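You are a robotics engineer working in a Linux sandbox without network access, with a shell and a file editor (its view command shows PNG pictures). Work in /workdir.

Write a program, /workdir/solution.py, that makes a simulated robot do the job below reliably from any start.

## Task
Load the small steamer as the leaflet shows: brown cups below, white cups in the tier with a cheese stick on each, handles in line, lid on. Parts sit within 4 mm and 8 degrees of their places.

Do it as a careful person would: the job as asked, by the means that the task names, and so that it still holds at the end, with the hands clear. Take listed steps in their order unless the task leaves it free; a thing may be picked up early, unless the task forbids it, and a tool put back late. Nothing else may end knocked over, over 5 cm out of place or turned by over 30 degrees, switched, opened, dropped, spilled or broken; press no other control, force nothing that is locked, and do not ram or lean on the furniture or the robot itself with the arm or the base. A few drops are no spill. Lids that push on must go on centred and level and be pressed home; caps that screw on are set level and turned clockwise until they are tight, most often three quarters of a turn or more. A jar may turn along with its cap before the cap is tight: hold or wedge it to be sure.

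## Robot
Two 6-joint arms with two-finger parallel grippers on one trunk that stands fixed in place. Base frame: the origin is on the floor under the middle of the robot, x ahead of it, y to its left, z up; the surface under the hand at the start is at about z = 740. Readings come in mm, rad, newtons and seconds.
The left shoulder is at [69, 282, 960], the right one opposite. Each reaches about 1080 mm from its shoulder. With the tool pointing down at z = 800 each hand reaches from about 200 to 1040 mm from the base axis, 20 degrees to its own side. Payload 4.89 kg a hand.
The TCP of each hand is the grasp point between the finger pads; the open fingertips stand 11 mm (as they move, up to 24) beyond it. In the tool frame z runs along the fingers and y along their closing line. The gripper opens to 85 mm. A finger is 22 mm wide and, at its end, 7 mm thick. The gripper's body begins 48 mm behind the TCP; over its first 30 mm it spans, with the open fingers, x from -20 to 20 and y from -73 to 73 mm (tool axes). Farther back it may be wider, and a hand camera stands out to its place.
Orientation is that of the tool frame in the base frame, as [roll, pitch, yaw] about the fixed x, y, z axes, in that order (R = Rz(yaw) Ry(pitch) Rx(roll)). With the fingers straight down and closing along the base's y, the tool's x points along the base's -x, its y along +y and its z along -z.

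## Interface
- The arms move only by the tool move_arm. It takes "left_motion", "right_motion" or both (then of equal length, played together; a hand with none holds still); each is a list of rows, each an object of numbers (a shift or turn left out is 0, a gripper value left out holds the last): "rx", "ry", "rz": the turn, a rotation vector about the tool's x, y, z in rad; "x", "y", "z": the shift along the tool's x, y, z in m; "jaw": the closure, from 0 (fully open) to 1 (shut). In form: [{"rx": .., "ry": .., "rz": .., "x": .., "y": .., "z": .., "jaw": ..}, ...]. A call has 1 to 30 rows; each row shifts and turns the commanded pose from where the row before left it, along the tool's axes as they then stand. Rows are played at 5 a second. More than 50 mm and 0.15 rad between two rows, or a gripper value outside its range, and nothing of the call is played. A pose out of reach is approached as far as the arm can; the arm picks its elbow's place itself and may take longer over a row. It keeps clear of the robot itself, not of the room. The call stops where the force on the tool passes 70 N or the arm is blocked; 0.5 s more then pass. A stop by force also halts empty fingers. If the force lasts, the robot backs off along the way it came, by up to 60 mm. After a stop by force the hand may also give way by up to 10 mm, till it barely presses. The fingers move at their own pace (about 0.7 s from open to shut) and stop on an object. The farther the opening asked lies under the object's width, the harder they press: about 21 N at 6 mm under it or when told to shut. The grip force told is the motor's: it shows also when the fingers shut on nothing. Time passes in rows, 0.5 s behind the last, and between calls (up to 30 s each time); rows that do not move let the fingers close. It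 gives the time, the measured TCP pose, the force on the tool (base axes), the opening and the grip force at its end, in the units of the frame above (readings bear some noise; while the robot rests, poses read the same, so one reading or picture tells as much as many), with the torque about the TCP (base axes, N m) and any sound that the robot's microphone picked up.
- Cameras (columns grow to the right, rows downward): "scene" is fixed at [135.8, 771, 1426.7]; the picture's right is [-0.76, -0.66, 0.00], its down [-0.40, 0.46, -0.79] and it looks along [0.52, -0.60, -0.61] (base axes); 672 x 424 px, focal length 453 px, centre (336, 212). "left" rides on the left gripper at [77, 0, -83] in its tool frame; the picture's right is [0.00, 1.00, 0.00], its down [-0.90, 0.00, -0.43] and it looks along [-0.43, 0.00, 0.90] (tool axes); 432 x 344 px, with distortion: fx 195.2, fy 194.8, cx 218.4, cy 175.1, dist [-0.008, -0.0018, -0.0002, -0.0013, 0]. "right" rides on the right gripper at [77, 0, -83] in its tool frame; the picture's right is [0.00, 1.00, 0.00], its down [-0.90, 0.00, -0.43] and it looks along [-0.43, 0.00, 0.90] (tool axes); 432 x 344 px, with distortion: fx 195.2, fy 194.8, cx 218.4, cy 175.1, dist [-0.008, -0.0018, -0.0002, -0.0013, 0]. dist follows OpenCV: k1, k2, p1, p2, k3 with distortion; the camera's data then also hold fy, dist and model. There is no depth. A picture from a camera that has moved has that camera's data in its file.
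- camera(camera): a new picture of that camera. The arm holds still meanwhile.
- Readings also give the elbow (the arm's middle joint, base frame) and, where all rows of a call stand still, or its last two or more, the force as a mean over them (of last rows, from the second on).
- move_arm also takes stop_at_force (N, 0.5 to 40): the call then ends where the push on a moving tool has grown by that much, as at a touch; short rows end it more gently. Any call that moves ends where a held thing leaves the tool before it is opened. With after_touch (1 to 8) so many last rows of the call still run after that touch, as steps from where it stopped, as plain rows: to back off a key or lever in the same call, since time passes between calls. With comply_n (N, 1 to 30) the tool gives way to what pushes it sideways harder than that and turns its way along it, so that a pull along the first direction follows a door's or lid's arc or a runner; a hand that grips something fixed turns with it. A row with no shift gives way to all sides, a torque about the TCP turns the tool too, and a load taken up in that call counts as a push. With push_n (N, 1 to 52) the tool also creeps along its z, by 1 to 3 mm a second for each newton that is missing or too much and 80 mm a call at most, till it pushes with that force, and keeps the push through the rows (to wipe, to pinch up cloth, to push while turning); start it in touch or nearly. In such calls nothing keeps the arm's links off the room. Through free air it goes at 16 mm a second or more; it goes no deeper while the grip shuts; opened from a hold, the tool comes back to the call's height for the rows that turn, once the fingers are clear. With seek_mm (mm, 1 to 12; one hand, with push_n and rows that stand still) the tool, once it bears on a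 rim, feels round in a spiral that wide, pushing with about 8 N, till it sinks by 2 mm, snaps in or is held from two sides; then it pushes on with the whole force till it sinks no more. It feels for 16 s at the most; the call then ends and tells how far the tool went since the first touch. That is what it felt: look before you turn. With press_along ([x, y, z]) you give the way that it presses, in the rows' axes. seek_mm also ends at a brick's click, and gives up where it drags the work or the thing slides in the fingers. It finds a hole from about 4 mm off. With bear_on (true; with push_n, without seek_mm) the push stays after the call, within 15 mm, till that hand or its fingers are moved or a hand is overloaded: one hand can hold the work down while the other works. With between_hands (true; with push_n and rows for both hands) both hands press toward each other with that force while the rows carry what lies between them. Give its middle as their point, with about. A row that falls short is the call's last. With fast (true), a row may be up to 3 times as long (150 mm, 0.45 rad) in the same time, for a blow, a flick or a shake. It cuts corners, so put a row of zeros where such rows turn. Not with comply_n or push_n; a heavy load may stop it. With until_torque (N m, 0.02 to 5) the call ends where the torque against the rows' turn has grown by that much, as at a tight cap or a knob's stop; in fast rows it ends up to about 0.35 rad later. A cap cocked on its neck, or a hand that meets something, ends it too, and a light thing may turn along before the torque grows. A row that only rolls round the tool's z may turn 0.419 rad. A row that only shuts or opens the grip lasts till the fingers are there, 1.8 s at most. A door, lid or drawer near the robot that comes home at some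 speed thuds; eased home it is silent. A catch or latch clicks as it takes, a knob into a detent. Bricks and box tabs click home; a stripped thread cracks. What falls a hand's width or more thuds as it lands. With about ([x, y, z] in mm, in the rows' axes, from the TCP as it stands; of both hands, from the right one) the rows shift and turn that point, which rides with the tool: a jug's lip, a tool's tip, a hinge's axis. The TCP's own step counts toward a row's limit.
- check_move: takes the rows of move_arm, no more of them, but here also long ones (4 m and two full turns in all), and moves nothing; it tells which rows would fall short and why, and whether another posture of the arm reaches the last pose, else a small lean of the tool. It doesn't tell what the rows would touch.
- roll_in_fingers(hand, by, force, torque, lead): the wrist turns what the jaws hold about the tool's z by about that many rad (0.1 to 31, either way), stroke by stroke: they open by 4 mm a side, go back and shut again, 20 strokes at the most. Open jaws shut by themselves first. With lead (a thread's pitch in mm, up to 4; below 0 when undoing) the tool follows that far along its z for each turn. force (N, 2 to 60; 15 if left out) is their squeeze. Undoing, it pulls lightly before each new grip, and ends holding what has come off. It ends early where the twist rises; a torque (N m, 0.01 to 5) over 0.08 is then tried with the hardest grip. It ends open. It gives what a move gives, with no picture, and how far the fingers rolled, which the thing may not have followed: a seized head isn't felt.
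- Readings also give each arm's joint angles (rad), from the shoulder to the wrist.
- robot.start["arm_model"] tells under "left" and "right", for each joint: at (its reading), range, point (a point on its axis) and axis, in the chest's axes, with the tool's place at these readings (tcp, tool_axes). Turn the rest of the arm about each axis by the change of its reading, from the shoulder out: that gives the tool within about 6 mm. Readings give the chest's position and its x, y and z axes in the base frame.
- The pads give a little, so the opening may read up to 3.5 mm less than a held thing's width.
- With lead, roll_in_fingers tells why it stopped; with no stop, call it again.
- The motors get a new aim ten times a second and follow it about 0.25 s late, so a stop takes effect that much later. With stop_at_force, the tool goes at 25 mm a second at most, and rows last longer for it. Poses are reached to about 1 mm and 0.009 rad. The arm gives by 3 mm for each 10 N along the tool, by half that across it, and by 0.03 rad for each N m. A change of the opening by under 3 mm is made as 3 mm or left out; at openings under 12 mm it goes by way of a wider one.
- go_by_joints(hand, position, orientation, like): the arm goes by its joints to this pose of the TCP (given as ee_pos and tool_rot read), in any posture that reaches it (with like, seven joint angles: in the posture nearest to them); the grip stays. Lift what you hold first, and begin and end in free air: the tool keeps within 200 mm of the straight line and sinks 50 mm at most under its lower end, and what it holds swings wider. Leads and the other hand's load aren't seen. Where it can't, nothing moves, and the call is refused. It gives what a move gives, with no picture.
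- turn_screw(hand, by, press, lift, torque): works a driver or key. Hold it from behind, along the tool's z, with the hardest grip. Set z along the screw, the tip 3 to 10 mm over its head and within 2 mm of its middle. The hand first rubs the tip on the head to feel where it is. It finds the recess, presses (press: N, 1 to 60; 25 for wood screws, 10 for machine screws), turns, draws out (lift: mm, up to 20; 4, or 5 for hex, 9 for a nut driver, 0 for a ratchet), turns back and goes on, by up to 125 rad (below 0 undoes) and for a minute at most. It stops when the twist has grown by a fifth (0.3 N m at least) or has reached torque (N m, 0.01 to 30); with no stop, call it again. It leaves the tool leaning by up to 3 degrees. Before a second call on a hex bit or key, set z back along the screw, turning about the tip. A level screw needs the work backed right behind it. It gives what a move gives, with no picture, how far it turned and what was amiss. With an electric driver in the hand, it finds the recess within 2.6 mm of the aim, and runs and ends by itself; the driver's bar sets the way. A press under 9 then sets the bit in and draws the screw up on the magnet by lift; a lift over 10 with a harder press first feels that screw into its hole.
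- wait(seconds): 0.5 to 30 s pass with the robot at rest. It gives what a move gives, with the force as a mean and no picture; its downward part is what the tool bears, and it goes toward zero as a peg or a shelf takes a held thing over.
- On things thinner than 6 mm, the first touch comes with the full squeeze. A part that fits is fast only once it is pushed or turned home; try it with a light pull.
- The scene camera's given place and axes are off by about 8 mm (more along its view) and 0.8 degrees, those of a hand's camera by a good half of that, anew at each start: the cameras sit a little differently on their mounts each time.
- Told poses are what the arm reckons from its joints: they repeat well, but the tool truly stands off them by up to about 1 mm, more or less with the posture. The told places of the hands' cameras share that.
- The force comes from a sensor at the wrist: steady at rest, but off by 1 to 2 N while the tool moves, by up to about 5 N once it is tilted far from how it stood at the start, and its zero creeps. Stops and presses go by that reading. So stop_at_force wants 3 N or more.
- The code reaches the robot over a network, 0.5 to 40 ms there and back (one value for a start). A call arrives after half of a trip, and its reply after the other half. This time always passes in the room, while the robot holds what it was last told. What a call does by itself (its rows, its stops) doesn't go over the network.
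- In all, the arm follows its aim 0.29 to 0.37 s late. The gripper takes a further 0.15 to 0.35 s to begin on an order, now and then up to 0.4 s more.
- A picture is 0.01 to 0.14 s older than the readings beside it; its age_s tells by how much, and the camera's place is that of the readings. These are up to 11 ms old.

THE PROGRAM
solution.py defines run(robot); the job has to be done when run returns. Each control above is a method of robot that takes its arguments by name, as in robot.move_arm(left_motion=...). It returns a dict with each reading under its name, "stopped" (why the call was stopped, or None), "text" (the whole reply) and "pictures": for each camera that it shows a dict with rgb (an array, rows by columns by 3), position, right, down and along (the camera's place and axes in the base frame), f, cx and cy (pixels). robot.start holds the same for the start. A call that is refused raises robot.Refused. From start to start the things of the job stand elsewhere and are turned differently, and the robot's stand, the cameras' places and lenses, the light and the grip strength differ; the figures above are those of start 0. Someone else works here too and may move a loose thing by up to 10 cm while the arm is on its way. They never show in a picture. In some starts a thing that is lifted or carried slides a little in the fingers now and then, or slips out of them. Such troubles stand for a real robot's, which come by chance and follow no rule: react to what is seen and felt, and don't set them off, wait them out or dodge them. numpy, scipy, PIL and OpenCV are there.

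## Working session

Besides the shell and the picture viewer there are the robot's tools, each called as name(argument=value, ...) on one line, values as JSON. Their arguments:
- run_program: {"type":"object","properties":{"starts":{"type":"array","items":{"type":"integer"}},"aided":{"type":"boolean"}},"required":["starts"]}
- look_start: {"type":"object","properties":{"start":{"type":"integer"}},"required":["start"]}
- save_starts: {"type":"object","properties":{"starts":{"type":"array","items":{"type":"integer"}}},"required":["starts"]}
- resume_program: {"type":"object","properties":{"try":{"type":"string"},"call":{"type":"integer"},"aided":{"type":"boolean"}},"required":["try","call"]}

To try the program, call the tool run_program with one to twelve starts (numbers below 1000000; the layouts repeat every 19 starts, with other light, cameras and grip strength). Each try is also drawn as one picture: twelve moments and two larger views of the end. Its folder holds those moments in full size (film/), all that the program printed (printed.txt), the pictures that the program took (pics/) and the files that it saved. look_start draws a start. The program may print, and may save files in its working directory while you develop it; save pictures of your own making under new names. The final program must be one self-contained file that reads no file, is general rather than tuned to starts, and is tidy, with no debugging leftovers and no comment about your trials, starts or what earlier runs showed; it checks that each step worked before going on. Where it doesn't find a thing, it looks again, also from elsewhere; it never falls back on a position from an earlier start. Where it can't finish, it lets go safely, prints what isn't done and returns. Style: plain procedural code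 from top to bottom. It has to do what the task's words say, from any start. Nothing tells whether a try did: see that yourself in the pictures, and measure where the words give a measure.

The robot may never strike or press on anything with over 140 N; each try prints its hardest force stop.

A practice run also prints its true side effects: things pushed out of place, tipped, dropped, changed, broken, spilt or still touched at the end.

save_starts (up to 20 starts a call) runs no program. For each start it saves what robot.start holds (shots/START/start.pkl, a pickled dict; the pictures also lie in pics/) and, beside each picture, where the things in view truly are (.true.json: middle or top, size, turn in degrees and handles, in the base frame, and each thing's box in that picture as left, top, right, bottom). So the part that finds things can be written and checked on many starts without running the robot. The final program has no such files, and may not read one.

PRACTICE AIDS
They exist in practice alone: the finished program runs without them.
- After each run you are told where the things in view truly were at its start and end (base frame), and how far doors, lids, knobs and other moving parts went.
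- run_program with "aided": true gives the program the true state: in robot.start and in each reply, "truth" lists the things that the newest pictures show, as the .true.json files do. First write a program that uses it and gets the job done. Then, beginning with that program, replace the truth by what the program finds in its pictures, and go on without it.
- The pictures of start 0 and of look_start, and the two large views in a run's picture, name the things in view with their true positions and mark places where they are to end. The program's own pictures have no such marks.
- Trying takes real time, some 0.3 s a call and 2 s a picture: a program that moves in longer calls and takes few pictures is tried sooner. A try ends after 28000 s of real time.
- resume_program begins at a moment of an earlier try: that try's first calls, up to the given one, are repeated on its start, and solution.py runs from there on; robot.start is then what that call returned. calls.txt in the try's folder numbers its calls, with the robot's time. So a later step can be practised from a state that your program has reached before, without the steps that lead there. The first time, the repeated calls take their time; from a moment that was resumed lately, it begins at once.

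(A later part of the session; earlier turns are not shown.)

View /workdir/v.png

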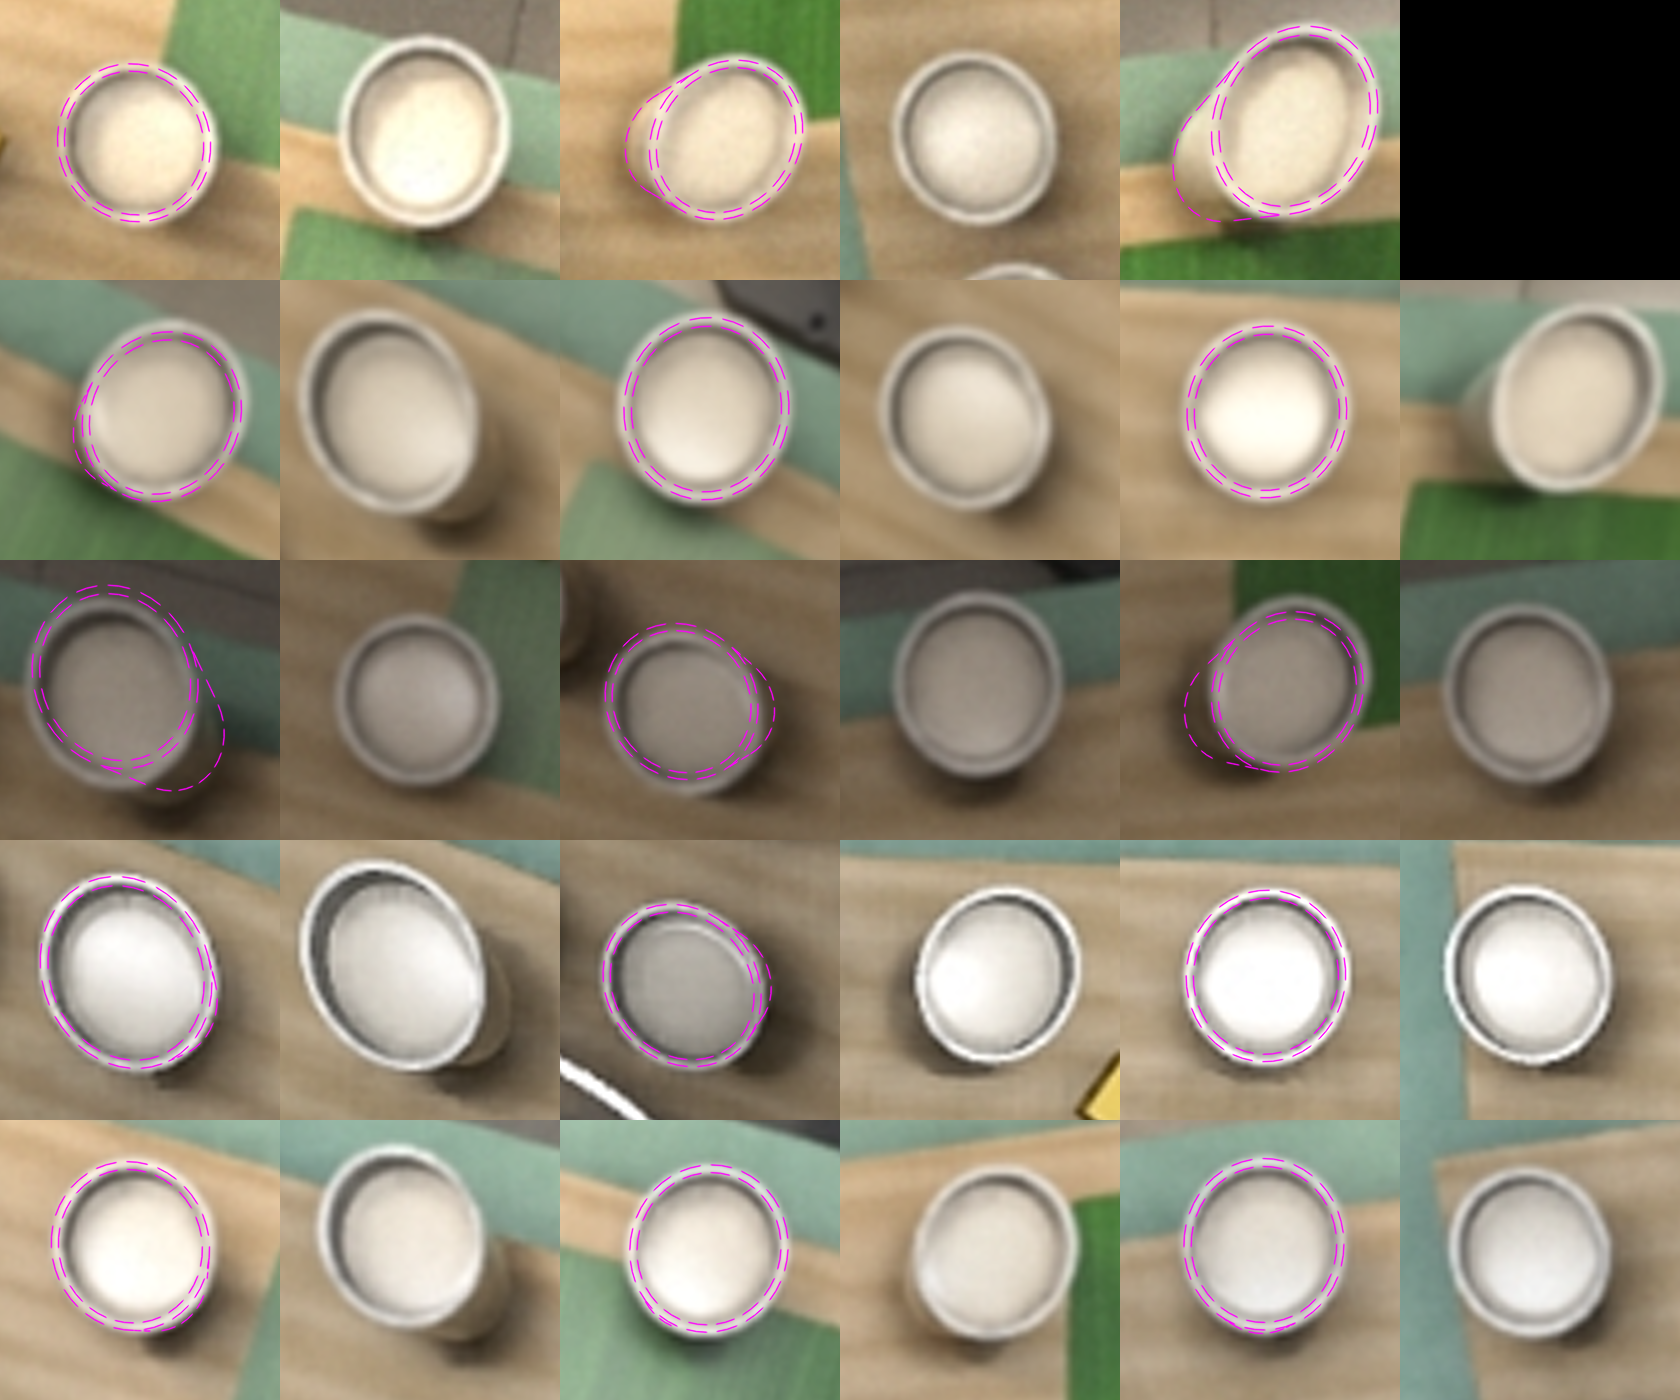

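```bash
cd /workdir && ls -la . src dev runs && cat src/a_head.py
```

```text
.:
total 16816
drwxr-xr-x  8 agent agent    4096 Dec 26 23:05 .
drwxr-xr-x 22 root  root     4096 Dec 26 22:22 ..
drwxr-xr-x  2 agent agent    4096 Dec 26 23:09 dev
-rw-r--r--  1 agent agent    1030 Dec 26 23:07 o1
-rw-r--r--  1 agent agent    1020 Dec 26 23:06 o2
drwxr-xr-x  2 agent agent    4096 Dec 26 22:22 pics
drwxr-xr-x 15 agent agent    4096 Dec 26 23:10 runs
drwxr-xr-x 21 agent agent    4096 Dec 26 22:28 shots
-rw-r--r--  1 agent agent   39239 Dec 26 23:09 solution.py
drwxr-xr-x  2 agent agent    4096 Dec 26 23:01 src
drwxr-xr-x  3 agent agent    4096 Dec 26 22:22 start0
-rw-r--r--  1 agent agent     553 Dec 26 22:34 t1.py
-rw-r--r--  1 agent agent    2362 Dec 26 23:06 t10.py
-rw-r--r--  1 agent agent    1560 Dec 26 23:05 t11.py
-rw-r--r--  1 agent agent     833 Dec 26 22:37 t2.py
-rw-r--r--  1 agent agent     856 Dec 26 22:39 t3.py
-rw-r--r--  1 agent agent    1250 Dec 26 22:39 t4.py
-rw-r--r--  1 agent agent    2008 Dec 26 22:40 t5.py
-rw-r--r--  1 agent agent    1282 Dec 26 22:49 t6.py
-rw-r--r--  1 agent agent    1707 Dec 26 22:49 t7.py
-rw-r--r--  1 agent agent    1081 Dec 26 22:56 t8.py
-rw-r--r--  1 agent agent    1645 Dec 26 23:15 t9.py
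-rw-r--r--  1 agent agent     604 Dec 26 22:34 t_cams.py
-rw-r--r--  1 agent agent 2169975 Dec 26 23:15 v.png
-rw-r--r--  1 agent agent  547576 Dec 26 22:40 v1.png
-rw-r--r--  1 agent agent 1823869 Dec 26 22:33 v_a.png
-rw-r--r--  1 agent agent 2727478 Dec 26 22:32 v_all0.png
-rw-r--r--  1 agent agent 2820237 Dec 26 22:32 v_all1.png
-rw-r--r--  1 agent agent 2778470 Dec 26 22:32 v_all2.png
-rw-r--r--  1 agent agent  473754 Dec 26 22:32 v_all3.png
-rw-r--r--  1 agent agent 1752808 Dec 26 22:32 v_leaf.png
-rw-r--r--  1 agent agent 1980135 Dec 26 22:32 v_scene.png

dev:
total 52
drwxr-xr-x 2 agent agent 4096 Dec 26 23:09 .
drwxr-xr-x 8 agent agent 4096 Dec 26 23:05 ..
-rw-r--r-- 1 agent agent  746 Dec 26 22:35 mont.py
-rw-r--r-- 1 agent agent  740 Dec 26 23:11 off.py
-rw-r--r-- 1 agent agent 3466 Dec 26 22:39 vlib.py
-rw-r--r-- 1 agent agent 1189 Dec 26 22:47 wrap.py
-rw-r--r-- 1 agent agent 1467 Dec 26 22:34 x1.py
-rw-r--r-- 1 agent agent 1607 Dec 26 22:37 x2.py
-rw-r--r-- 1 agent agent 3163 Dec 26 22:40 x3.py
-rw-r--r-- 1 agent agent 1097 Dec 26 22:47 x4.py
-rw-r--r-- 1 agent agent 1860 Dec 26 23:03 x5.py
-rw-r--r-- 1 agent agent 1662 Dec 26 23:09 x6.py
-rw-r--r-- 1 agent agent 2068 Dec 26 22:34 xlib.py

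runs:
total 60
drwxr-xr-x 15 agent agent 4096 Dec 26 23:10 .
drwxr-xr-x  8 agent agent 4096 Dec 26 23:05 ..
drwxr-xr-x  3 agent agent 4096 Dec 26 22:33 002_start8
drwxr-xr-x  4 agent agent 4096 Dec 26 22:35 003_start0
drwxr-xr-x  4 agent agent 4096 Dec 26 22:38 004_start0
drwxr-xr-x  4 agent agent 4096 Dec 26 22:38 004_start11
drwxr-xr-x  4 agent agent 4096 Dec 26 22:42 005_start0
drwxr-xr-x  4 agent agent 4096 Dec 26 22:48 006_start6
drwxr-xr-x  4 agent agent 4096 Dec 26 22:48 006_start9
drwxr-xr-x  4 agent agent 4096 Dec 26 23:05 007_start0
drwxr-xr-x  4 agent agent 4096 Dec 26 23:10 008_start10
drwxr-xr-x  4 agent agent 4096 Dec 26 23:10 008_start3
drwxr-xr-x  4 agent agent 4096 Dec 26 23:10 008_start5
drwxr-xr-x  4 agent agent 4096 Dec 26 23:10 008_start6
drwxr-xr-x  4 agent agent 4096 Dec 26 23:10 008_start8

src:
total 60
drwxr-xr-x 2 agent agent  4096 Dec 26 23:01 .
drwxr-xr-x 8 agent agent  4096 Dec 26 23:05 ..
-rw-r--r-- 1 agent agent 12871 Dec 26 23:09 a_head.py
-rw-r--r-- 1 agent agent 11346 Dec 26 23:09 b_cam.py
-rw-r--r-- 1 agent agent 13336 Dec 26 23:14 c_see.py
-rw-r--r-- 1 agent agent  4530 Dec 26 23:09 d_plan.py
"""Load the small steamer in the leaflet's order.

Six brown cups go into the rings of the pot, the tier goes on with its handles in line, six white cups go into
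its rings, a cheese stick is laid on each of them along the circle of cups, and the lid goes on.

Lengths are in mm and angles in degrees. A thing is a dict of its kind, its origin p and its axes R. The origin
is the middle of its foot, or for the pot and the tier the middle of the perforated plate.
"""
from types import SimpleNamespace

import cv2
import numpy as np
from scipy.optimize import least_squares, minimize
from scipy.spatial.transform import Rotation

HANDS = ("left", "right")
X, Y, Z = np.eye(3)

# The robot.
ARM_REACH = 808.0
ARM_OFFSET = {"left": -134.0, "right": 134.0}
WRIST_LINK, WRIST_TO_TCP = 100.0, 242.0
ROLL_LIMIT = 171.0
FULL_OPENING = 85.0

# The things.
TABLE_Z = 740.0
BOARD_HALF, BOARD_THICKNESS = np.array([198.5, 460.0]), 12.0
PLATE_HEIGHT = {"pot": 69.6, "tier": 3.6}
RIM_OVER_PLATE = {"pot": 55.4, "tier": 62.4}
TIER_OVER_POT = 49.0
RIM_RADIUS, HANDLE_RADIUS, SEAT_RADIUS = 110.5, 142.0, 60.0
CUP_HEIGHT, CUP_RIM, CUP_MOUTH, CUP_FOOT, BATTER_HEIGHT = 30.0, 24.3, 22.1, 18.5, 25.0
CUP_LYING_TILT = 81.0
STICK_SIZE = np.array([13.0, 24.0, 11.0])
LID_RADIUS, LID_SKIRT, LID_HEIGHT = 111.0, 10.0, 109.0
LID_CIRCLES = ((LID_RADIUS, 11.5), (80.5, 51.5), (53.0, 69.5))
KNOB_RADIUS, KNOB_MIDDLE = 16.5, 101.0

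# How high the hand waits over a thing, and the room beside each finger when taking it and when letting it go.
HOVER = {"brown cup": 80.0, "white cup": 85.0, "stick": 60.0, "tier": 45.0, "lid": 35.0}
PLAY = {"brown cup": (9, 3), "white cup": (9, 3), "stick": (7, 3), "tier": (11, 8), "lid": (14, 10)}

state = SimpleNamespace()


class Trouble(Exception):
    """A step did not work out."""


# ---------------------------------------------------------------- geometry

def turn(axis, degrees):
    """Rotation matrix, or a stack of them, about a unit axis."""
    return Rotation.from_rotvec(np.multiply.outer(np.radians(degrees), axis)).as_matrix()


def circle(radius, degrees, z=0.0):
    a = np.radians(degrees)
    return np.stack(np.broadcast_arrays(radius * np.cos(a), radius * np.sin(a), z), -1)


def heading(v):
    return np.degrees(np.arctan2(v[..., 1], v[..., 0]))


def wrap(degrees, period=360.0):
    return (degrees + period / 2) % period - period / 2


def length(v):
    return np.linalg.norm(v, axis=-1)


def gap(a, b):
    """Distance as seen from above."""
    return length(np.asarray(a)[..., :2] - np.asarray(b)[..., :2])


def swing(a, b):
    """Rotation vector that takes the unit vector a to b by the shortest way."""
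    axis = np.cross(a, b)
    return axis * np.arctan2(length(axis), a @ b) / max(length(axis), 1e-9)


def placed(points, p, R):
    """Points of a body at one pose, or at a stack of poses."""
    return np.asarray(p)[..., None, :] + points @ np.swapaxes(R, -1, -2)


def thing(kind, p, R):
    return {"kind": kind, "p": np.array(p, float), "R": np.array(R, float)}


def known(*kinds):
    return [item for item in state.things if item["kind"] in kinds]


def yaw_of(item):
    return heading(item["R"][:, 0])


def tilt_of(item):
    return np.degrees(np.arccos(np.clip(item["R"][2, 2], -1, 1)))


def pointing_down(yaw, tilt):
    """Tool axes with a level closing line; a positive tilt lowers the camera."""
    return turn(Z, yaw) @ turn(Y, -np.asarray(tilt)) @ np.diag([-1.0, 1.0, -1.0])


def board_distance(points):
    """Distance outside the board's outline as seen from above; negative within it."""
    local = (np.asarray(points) - state.board["p"]) @ state.board["R"]
    return (abs(local[..., :2]) - BOARD_HALF).max(-1)


# ---------------------------------------------------------------- reach and clearance

def arm_posture(hand, p, R):
    """How far the arm is stretched, its wrist roll and where its wrist joints are, for tool poses."""
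    wrist = p - WRIST_TO_TCP * R[..., 2]
    out = wrist - state.shoulder[hand]
    plane = heading(out) - np.degrees(np.arcsin(np.clip(ARM_OFFSET[hand] / length(out[..., :2]), -1, 1)))
    across = circle(1.0, plane + 90)
    link = np.cross(R[..., 2], across)
    link /= length(link)[..., None]
    inner = wrist - WRIST_LINK * link
    forearm_end = inner - ARM_OFFSET[hand] * across
    roll = np.degrees(np.arctan2((link * R[..., 1]).sum(-1), -(link * R[..., 0]).sum(-1)))
    return length(forearm_end - state.shoulder[hand]), roll, np.stack([inner, forearm_end], -2)


def reachable(hand, p, R, spare=0.0):
    stretch, roll, _ = arm_posture(hand, p, R)
    return (stretch < ARM_REACH - spare) & (stretch > 220) & (abs(roll) < ROLL_LIMIT - spare / 2)


def fingertip(opening):
    """How far the fingertips stand beyond the TCP; the fingers' links carry them forward as they close."""
    return 11 + 0.92 * (np.sqrt(57.15 ** 2 - (opening / 2 - 4.9) ** 2) - 43)


def hand_balls(opening):
    """The hand as balls (x, y, z, radius) in the tool frame."""
    tip, half = fingertip(opening), opening / 2
    bend = np.arccos((half - 4.9) / 57.15) - 0.853
    knuckle = np.array([30.6 + 31.8 * np.cos(bend - 0.13), -83.4 + 31.8 * np.sin(bend - 0.13)])
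    joint = np.array([half + 25, tip - 51])
    finger = [(x, half + 6 + 0.18 * back, tip - back, 1) for x in (-10, -5, 0, 5, 10) for back in range(1, 38, 6)]
    for a, b, x, radius in (((half + 8, tip - 45), joint, 6, 7.5), (joint, knuckle, 6, 7.5),
                            ((half + 8, tip - 45), (13, -77), 12.5, 6)):
        finger += [(side * x, y, z, radius) for y, z in np.linspace(a, b, 5) for side in (-1, 1)]
    body = [(0, 0, -98, 38), (0, 0, -130, 40), (0, 0, -165, 42), (0, 0, -205, 50), (0, 0, -242, 60),
            (82, 0, -94, 22), (58, 0, -112, 12), (-46, 0, -103, 25)]
    return np.vstack([finger, np.array(finger) * [1, -1, 1, 1], body])


def outline(item):
    """A thing as upright rings (x, y, radius, half width, top); a ring of radius 0 is a solid post."""
    kind, p, R = item["kind"], item["p"], item["R"]
    x, y, z = p
    if kind in RIM_OVER_PLATE:
        top = z + RIM_OVER_PLATE[kind]
        handles = [(side * r, t, 0) for side in (-1, 1) for r in (122, HANDLE_RADIUS) for t in (-26, -9, 9, 26)]
        return ([(x, y, RIM_RADIUS - 1.8, 1.8, top), (x, y, 0, RIM_RADIUS, z + 3)]
                + [(*h[:2], 0, 10, top - 4) for h in placed(np.array(handles), p, R)])
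    if kind == "lid":
        steps = ((LID_RADIUS, 30), (100, 48), (82, 64), (58, 77), (30, 81), (KNOB_RADIUS, LID_HEIGHT))
        return [(x, y, 0, radius, z + top) for radius, top in steps]
    if kind == "stick":
        return [(*q[:2], 0, 8, q[2] + 6) for q in placed(np.array([[0, -6, 5.5], [0, 6, 5.5]]), p, R)]
    middle = p + R[:, 2] * CUP_HEIGHT / 2
    lean = np.sin(np.radians(tilt_of(item)))
    return [(*middle[:2], 0, CUP_RIM + 4 * lean, middle[2] + CUP_HEIGHT / 2 + 12 * lean)]


def obstacles(without=()):
    rings = [(0, 0, 0, 1e5, state.table)]
    for item in state.things:
        if not any(item is other for other in without):
            rings += outline(item)
    return np.array(rings, float)


def balls_at(hand, p, R, balls):
    """Middles and radii of the hand's balls and of the wrist joints at a stack of tool poses."""
    centres = np.concatenate([placed(balls[:, :3], p, R), arm_posture(hand, p, R)[2]], -2)
    return centres, np.append(balls[:, 3], [62, 62])


def beside(centres, rings):
    """Distance of each point from each ring as seen from above."""
    away = np.hypot(centres[..., 0, None] - rings[:, 0], centres[..., 1, None] - rings[:, 1])
    return abs(away - rings[:, 2]) - rings[:, 3]


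def clearance(hand, p, R, opening, rings):
    """Room between the hand and each ring, and the board, at a stack of tool poses and on the way down to them."""
    centres, radii = balls_at(hand, p, R, hand_balls(opening))
    side = np.concatenate([beside(centres, rings), board_distance(centres)[..., None]], -1)
    over = centres[..., 2, None] - np.append(rings[:, 4], state.board["p"][2])
    room = np.where((side > 0) & (over > 0), np.hypot(side, over), np.maximum(side, over))
    return (room - radii[:, None]).min(-2)


# ---------------------------------------------------------------- moving

def tool_pose(hand):
    axes = Rotation.from_euler("xyz", state.reading[hand + "_tool_rot"]).as_matrix()
    return np.array(state.reading[hand + "_ee_pos"], float), axes


def opening_of(hand):
    return state.reading[hand + "_opening"]


def move_through(hand, poses, step=45.0, opening=None, **options):
    """Move along straight lines through the poses. Returns why the robot stopped early, or None."""
    p, R = tool_pose(hand)
    rows = []
    for to_p, to_R in poses:
        twist = Rotation.from_matrix(R.T @ to_R).as_rotvec()
        count = int(max(length(to_p - p) / step, length(twist) / 0.145)) + 1
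        for _ in range(count):
            shift = R.T @ (to_p - p) / count / 1000
            rows.append(dict(zip(("x", "y", "z", "rx", "ry", "rz"), map(float, [*shift, *twist / count]))))
            R = R @ Rotation.from_rotvec(twist / count).as_matrix()
        p = to_p
    if opening is not None:
        rows[0]["jaw"] = float(np.clip(1 - opening / FULL_OPENING, 0, 1))
    for first in range(0, len(rows), 30):
        state.reading = state.robot.move_arm(**{hand + "_motion": rows[first:first + 30]}, **options)
        if state.reading["stopped"]:
            return state.reading["stopped"]
    return None


def set_opening(hand, opening):
    row = {"jaw": float(np.clip(1 - opening / FULL_OPENING, 0, 1))}
    state.reading = state.robot.move_arm(**{hand + "_motion": [row]})


def route(hand, start, goal, balls, rings, axis):
    """Poses that lead from start to goal above everything, or None.

    The hand twists about the given axis, which rides with it, so that a load that is upright stays so.
    """
    (p0, R0), (p1, R1) = start, goal
    lean = swing(axis, R1 @ R0.T @ axis)
    rest = Rotation.from_rotvec(lean).inv() * Rotation.from_matrix(R1 @ R0.T)
    short = np.degrees(rest.as_rotvec() @ axis)
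    inward = circle(1.0, heading(state.shoulder[hand] - (p0 + p1) / 2))
    floor = state.board["p"][2] + (LID_HEIGHT + 15 if gap(p0, p1) > 60 else 0)
    for bulge in (0, 60, 120, 200):
        for twist in (short, short - np.copysign(360, short)):
            steps = int(max((gap(p0, p1) + 2 * bulge) / 35, (abs(twist) + np.degrees(length(lean))) / 8)) + 2
            s = np.linspace(0, 1, steps)
            R = Rotation.from_rotvec(np.outer(s, lean)).as_matrix() @ turn(axis, s * twist) @ R0
            p = p0 + np.outer(s, p1 - p0) + np.outer(np.sin(np.pi * s) * bulge, inward)
            centres, radii = balls_at(hand, p, R, balls)
            near = beside(centres, rings) < radii[:, None] + 25
            tops = np.maximum(np.where(near, rings[:, 4] + 15, 0).max(-1), floor)
            needed = p[:, 2] + (tops + radii - centres[..., 2]).max(-1)
            needed = np.max([needed, np.append(needed[1:], 0), np.append(0, needed[:-1])], 0)
            p[:, 2] = np.maximum(p[:, 2], needed)
            roll = arm_posture(hand, p, R)[1]
            if reachable(hand, p, R)[1:].all() and abs(np.diff(roll)).max() < 90:
                return list(zip(p, R))
    return None


def travel(hand, p, R, opening=None, load=None):
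    """Go up, across and down to a pose; load is the held thing, in the tool frame."""
    start = tool_pose(hand)
    balls = hand_balls(max(opening_of(hand), opening or 0))
    if load:
        balls = np.vstack([balls, load_balls(load)])
    rings = obstacles()
    rings[:, 3] += rings[:, 2]
    rings[:, 2] = 0
    poses = route(hand, start, (p, R), balls, rings, start[1] @ (load["R"][:, 2] if load else Z))
    if poses is None:
        raise Trouble(f"the {hand} hand has no way to {np.round(p)}")
    step = 36.0 if load else 48.0
    stopped = poses[0][0][2] > start[0][2] + 4 and move_through(hand, poses[:1], step)
    stopped = stopped or move_through(hand, poses[1:], step, opening)
    stopped = stopped or poses[-1][0][2] > p[2] + 1 and move_through(hand, [(p, R)], step)
    if stopped or length(tool_pose(hand)[0] - p) > 8:
        raise Trouble(f"the {hand} hand did not get to {np.round(p)}: {stopped}")


def load_balls(load):
    radius = {"tier": HANDLE_RADIUS, "lid": LID_RADIUS, "stick": 10.0}.get(load["kind"], CUP_RIM)
    disc = np.vstack([circle(radius * share, np.arange(0, 360, 20)) for share in (0.5, 1)])
    return np.column_stack([placed(disc, load["p"], load["R"]), np.full(len(disc), 4.0)])


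def park(hand):
    place = state.shoulder[hand] + [340, -ARM_OFFSET[hand] * 0.6, 110]
    if length(tool_pose(hand)[0] - place) > 10:
        travel(hand, place, pointing_down(-ARM_OFFSET[hand] / 5, 0), FULL_OPENING)


def use(hand):
    """Make room for one hand by parking the other."""
    park(HANDS[1 - HANDS.index(hand)])
```

```bash
cd /workdir && cat src/b_cam.py
```

```text
# ---------------------------------------------------------------- cameras

def told_mount(hand):
    """Place and axes of a hand's camera in the tool frame, as the robot tells them."""
    picture = state.robot.start["pictures"][hand]
    p, R = tool_pose(hand)
    axes = np.column_stack([picture["right"], picture["down"], picture["along"]])
    return R.T @ (picture["position"] - p), Rotation.from_matrix(R.T @ axes).as_matrix()


def snap(hand):
    """A picture with the tool's pose; "log" holds the logarithms of its colours."""
    picture = state.robot.camera(camera=hand)["pictures"][hand]
    p, R = tool_pose(hand)
    return {"hand": hand, "p": p, "R": R, "opening": opening_of(hand),
            "log": np.log(cv2.GaussianBlur(picture["rgb"].astype(np.float32), (0, 0), 0.6) + 8),
            "focal": np.array([picture["f"], picture.get("fy", picture["f"])]),
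            "centre": np.array([picture["cx"], picture["cy"]]),
            "dist": np.array(picture.get("dist", np.zeros(5)), float)}


def camera_pose(shot):
    p, R = state.mount[shot["hand"]]
    return shot["p"] + shot["R"] @ p, shot["R"] @ R


def project(shot, points):
    eye, axes = camera_pose(shot)
    q = (points - eye) @ axes
    depth = np.maximum(q[..., 2], 0.4 * length(q))
    x, y = q[..., 0] / depth, q[..., 1] / depth
    k1, k2, p1, p2, k3 = shot["dist"]
    r2 = x * x + y * y
    radial = 1 + r2 * (k1 + r2 * (k2 + r2 * k3))
    bent = [x * radial + 2 * p1 * x * y + p2 * (r2 + 2 * x * x), y * radial + p1 * (r2 + 2 * y * y) + 2 * p2 * x * y]
    return np.stack(bent, -1) * shot["focal"] + shot["centre"]


def on_level(shot, pixels, z):
    """Where the rays through pixels meet the level z."""
    eye, axes = camera_pose(shot)
    flat = (np.reshape(pixels, (-1, 1, 2)) - shot["centre"]) / shot["focal"]
    flat = cv2.undistortPoints(flat, np.eye(3), shot["dist"]).reshape(-1, 2)
    rays = np.column_stack([flat, np.ones(len(flat))]) @ axes.T
    return eye + rays * (z - eye[2]) / np.minimum(rays[:, 2:], -0.05)


def pixel_values(image, pixels, outside=None):
    """Values of an image at a table of pixels; beyond its edge the edge's values, or outside."""
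    border = cv2.BORDER_REPLICATE if outside is None else cv2.BORDER_CONSTANT
    return cv2.remap(image, pixels.astype(np.float32), None, cv2.INTER_LINEAR, borderMode=border, borderValue=outside)


def sample(shot, image, points, outside=None):
    return pixel_values(image, project(shot, points), outside)


def plane_grid(p, R, half, step):
    u = np.arange(-half, half + step / 2, step)
    return p + u[None, :, None] * R[:, 0] + u[:, None, None] * R[:, 1]


def unhidden(shot):
    """Mask of the pixels that the hand itself does not cover."""
    mask = np.ones(shot["log"].shape[:2], np.float32)
    tip, half = fingertip(shot["opening"]), shot["opening"] / 2
    boxes = [((-21, 21), (-40, 40), (-62, -48))]
    for side in (-1, 1):
        boxes.append(((-12, 12), (side * (half - 1), side * (half + 8)), (tip - 40, tip + 1)))
        boxes.append(((-21, 21), (side * (half - 1), side * (half + 33)), (-62, tip - 35)))
        boxes.append(((-21, 21), (side * 10, side * 72), (-70, tip - 55)))
    for box in boxes:
        corners = placed(np.array(np.meshgrid(*box)).reshape(3, -1).T, shot["p"], shot["R"])
        cv2.fillConvexPoly(mask, cv2.convexHull(project(shot, corners).astype(np.int32)), 0)
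    return mask


def viewpoints(hand, target, distance):
    """Reachable, free tool poses from which the target shows above the fingers, and how steep each view is."""
    eye, axes = state.mount[hand]
    lean, spin = (a.ravel() for a in np.meshgrid(np.arange(-20.0, 51, 5), np.arange(-165.0, 166, 15)))
    out = heading(target - state.shoulder[hand]) - np.degrees(ARM_OFFSET[hand] / gap(target, state.shoulder[hand]))
    R = pointing_down(out, lean) @ turn(Z, spin)
    sight = (R @ axes @ turn(X, 13.0))[..., 2]
    p = target - distance * sight - R @ eye
    good = reachable(hand, p, R, 8) & (sight[:, 2] < -0.6)
    p, R, sight = p[good], R[good], sight[good]
    good = clearance(hand, p, R, FULL_OPENING, obstacles()).min(-1) > 20
    return p[good], R[good], np.degrees(np.arccos(-sight[good, 2]))


def look_at(hand, target, distance, avoid=()):
    """Take a picture of a place from nearly straight above, with the hand turned unlike in the shots to avoid."""
    use(hand)
    p, R, slant = viewpoints(hand, target, distance)
    if len(p) == 0:
        raise Trouble(f"the {hand} hand cannot look at {np.round(target)}")
    cost = slant + 0.06 * abs(arm_posture(hand, p, R)[1] - arm_posture(hand, *tool_pose(hand))[1])
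    if avoid:
        unlike = [np.degrees(Rotation.from_matrix(R @ shot["R"].T).magnitude()) for shot in avoid]
        cost -= np.min(unlike, 0)
    best = np.argmin(cost)
    travel(hand, p[best], R[best], FULL_OPENING)
    return snap(hand)


# ---------------------------------------------------------------- the pot and the tier

SIX = np.arange(0.0, 360, 60)
HOLES = np.vstack([np.zeros(3), circle(20, SIX), circle(94, np.arange(0, 360, 20))]
                  + [np.vstack([seat, seat + circle(12.5, SIX)]) for seat in circle(SEAT_RADIUS, SIX)])


def spot_map(shot, grid, step):
    """How much each point of a grid looks like a hole: a round spot that is darker or redder than the metal."""
    patch = sample(shot, shot["log"], grid)
    spots = 0
    for channel in (-patch[..., 2], patch[..., 0] - patch[..., 2]):
        smooth = cv2.GaussianBlur(channel, (0, 0), 1.9 / step)
        xx, yy, xy = (cv2.Sobel(smooth, -1, *order) / step ** 2 for order in ((2, 0), (0, 2), (1, 1)))
        spots = spots + np.maximum(-(xx + yy) / 2 - np.hypot((xx - yy) / 2, xy), 0)
    return spots * sample(shot, unhidden(shot), grid, 0)


def search_plate(shot, kind, around, half):
    """Best match of the hole pattern on the level of a point, and its score; the yaw holds up to sixths of a turn."""
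    step, size = 1.25, 78
    grid = plane_grid(around, np.eye(3), half + size * step, step)
    spots = cv2.GaussianBlur(np.minimum(spot_map(shot, grid, step) / 0.05, 1), (0, 0), 0.8)
    spots -= cv2.GaussianBlur(spots, (0, 0), 5)
    best = (-np.inf, None)
    for yaw in np.arange(0, 60, 2.0):
        cells = np.round(HOLES @ turn(Z, yaw).T / step).astype(int) + size
        pattern = np.zeros((2 * size + 1, 2 * size + 1), np.float32)
        pattern[cells[:, 1], cells[:, 0]] = 1 / len(HOLES)
        _, score, _, (col, row) = cv2.minMaxLoc(cv2.matchTemplate(spots, pattern, cv2.TM_CCORR))
        if score > best[0]:
            best = (score, thing(kind, grid[row + size, col + size], turn(Z, yaw)))
    return best


def find_holes(shot, plate, within):
    """Numbers and pixels of the holes that show near where the plate's pose puts them."""
    step, half = 0.5, 106
    spots = spot_map(shot, plane_grid(plate["p"], plate["R"], half, step), step)
    reach, offsets = int(within / step), np.arange(-6, 7)
    numbers, found = [], []
    for number, (col, row) in enumerate(np.round((HOLES[:, :2] + half) / step).astype(int)):
        window = spots[row - reach:row + reach + 1, col - reach:col + reach + 1]
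        peak = np.array(np.unravel_index(window.argmax(), window.shape)) - reach
        if window.max() > 0.04 and abs(peak).max() < reach:
            row, col = row + peak[0], col + peak[1]
            weight = np.maximum(spots[row - 6:row + 7, col - 6:col + 7] - 0.3 * window.max(), 0)
            middle = np.array([weight.sum(0) @ offsets, weight.sum(1) @ offsets]) / weight.sum() + (col, row)
            numbers.append(number)
            found.append([*(middle * step - half), 0])
    return np.array(numbers, int), project(shot, placed(np.reshape(found, (-1, 3)), plate["p"], plate["R"]))


def shifted(item, change):
    """A thing moved by (x, y, z) and turned by a rotation vector in degrees; or a stack of such."""
    spin = Rotation.from_rotvec(change[..., 3:], degrees=True).as_matrix()
    return thing(item["kind"], item["p"] + change[..., :3], spin @ item["R"])


def fit_plate(shot, plate, leeway):
    """The plate's pose from its holes, and the numbers of those that agree; leeway holds six spreads."""
    fitted, agreeing = plate, np.array([], int)
    for within in (5.0, 2.5):
        numbers, pixels = find_holes(shot, fitted, within)
        if len(numbers) < 6:
            return plate, numbers[:0]

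        def misfit(change):
            moved = shifted(plate, change)
            return np.append(project(shot, placed(HOLES[numbers], moved["p"], moved["R"])) - pixels,
                             0.4 * change / leeway)

        fit = least_squares(misfit, np.zeros(6), loss="soft_l1", f_scale=0.4)
        fitted = shifted(plate, fit.x)
        agreeing = numbers[length(fit.fun[:-6].reshape(-1, 2)) < 0.9]
    return fitted, agreeing


def line_up_with_handles(shots, plate):
    """Of the three ways to read the hole pattern, the one that has dark handles on its x axis."""
    bars = np.array([(side * HANDLE_RADIUS, t, RIM_OVER_PLATE[plate["kind"]] - 11)
                     for side in (-1, 1) for t in np.linspace(-24, 24, 9)])
    options = turn(Z, SIX[:3]) @ plate["R"]
    darkness = 0
    for shot in shots:
        light = shot["log"].mean(-1)
        on, inside, outside = (placed(bars * [scale, 1, 1], plate["p"], options) for scale in (1, 0.9, 1.1))
        around = np.minimum(sample(shot, light, inside), sample(shot, light, outside))
        seen = np.min([sample(shot, unhidden(shot), points, 0) for points in (on, inside, outside)], 0)
        darkness = darkness + (np.clip(around - sample(shot, light, on), -0.3, 1) * seen).mean(1)
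    return thing(plate["kind"], plate["p"], options[np.argmax(darkness)])


def calibrate(hand, pot):
    """Fit the camera's true mount to views of the pot's plate from several sides; returns the pot's pose."""
    told, shots, sightings = state.mount[hand], [], []
    for distance in (260, 210, 240, 200, 270, 220, 250, 230):
        shot = look_at(hand, pot["p"], distance, shots)
        shots.append(shot)
        guess = max((search_plate(shot, "pot", pot["p"] + dz * Z, 25) for dz in (-10, -5, 0, 5, 10)),
                    key=lambda match: match[0])[1]
        guess["R"] = turn(Z, yaw_of(pot) + wrap(yaw_of(guess) - yaw_of(pot), 60))
        plate, agreeing = fit_plate(shot, guess, np.array([10, 10, 10, 2, 2, 5]))
        if len(agreeing) >= 30:
            sightings.append((shot, *find_holes(shot, plate, 2.0)))
        if len(sightings) == 6:
            break
    if len(sightings) < 4:
        raise Trouble(f"the {hand} camera does not see the pot's plate well enough")

    def misfit(change):
        state.mount[hand] = (told[0] + change[:3], told[1] @ Rotation.from_rotvec(change[3:6], True).as_matrix())
        moved = shifted(pot, np.array([*change[6:9], 0, 0, change[9]]))
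        errors = [project(shot, placed(HOLES[numbers], moved["p"], moved["R"])) - pixels
                  for shot, numbers, pixels in sightings]
        return np.vstack(errors).ravel()

    fit = least_squares(misfit, np.zeros(10), loss="soft_l1", f_scale=0.4)
    if np.median(abs(misfit(fit.x))) > 0.5:
        state.mount[hand] = told
        raise Trouble(f"the {hand} camera's views of the pot do not agree")
    return line_up_with_handles(shots, shifted(pot, np.array([*fit.x[6:9], 0, 0, fit.x[9]])))
```

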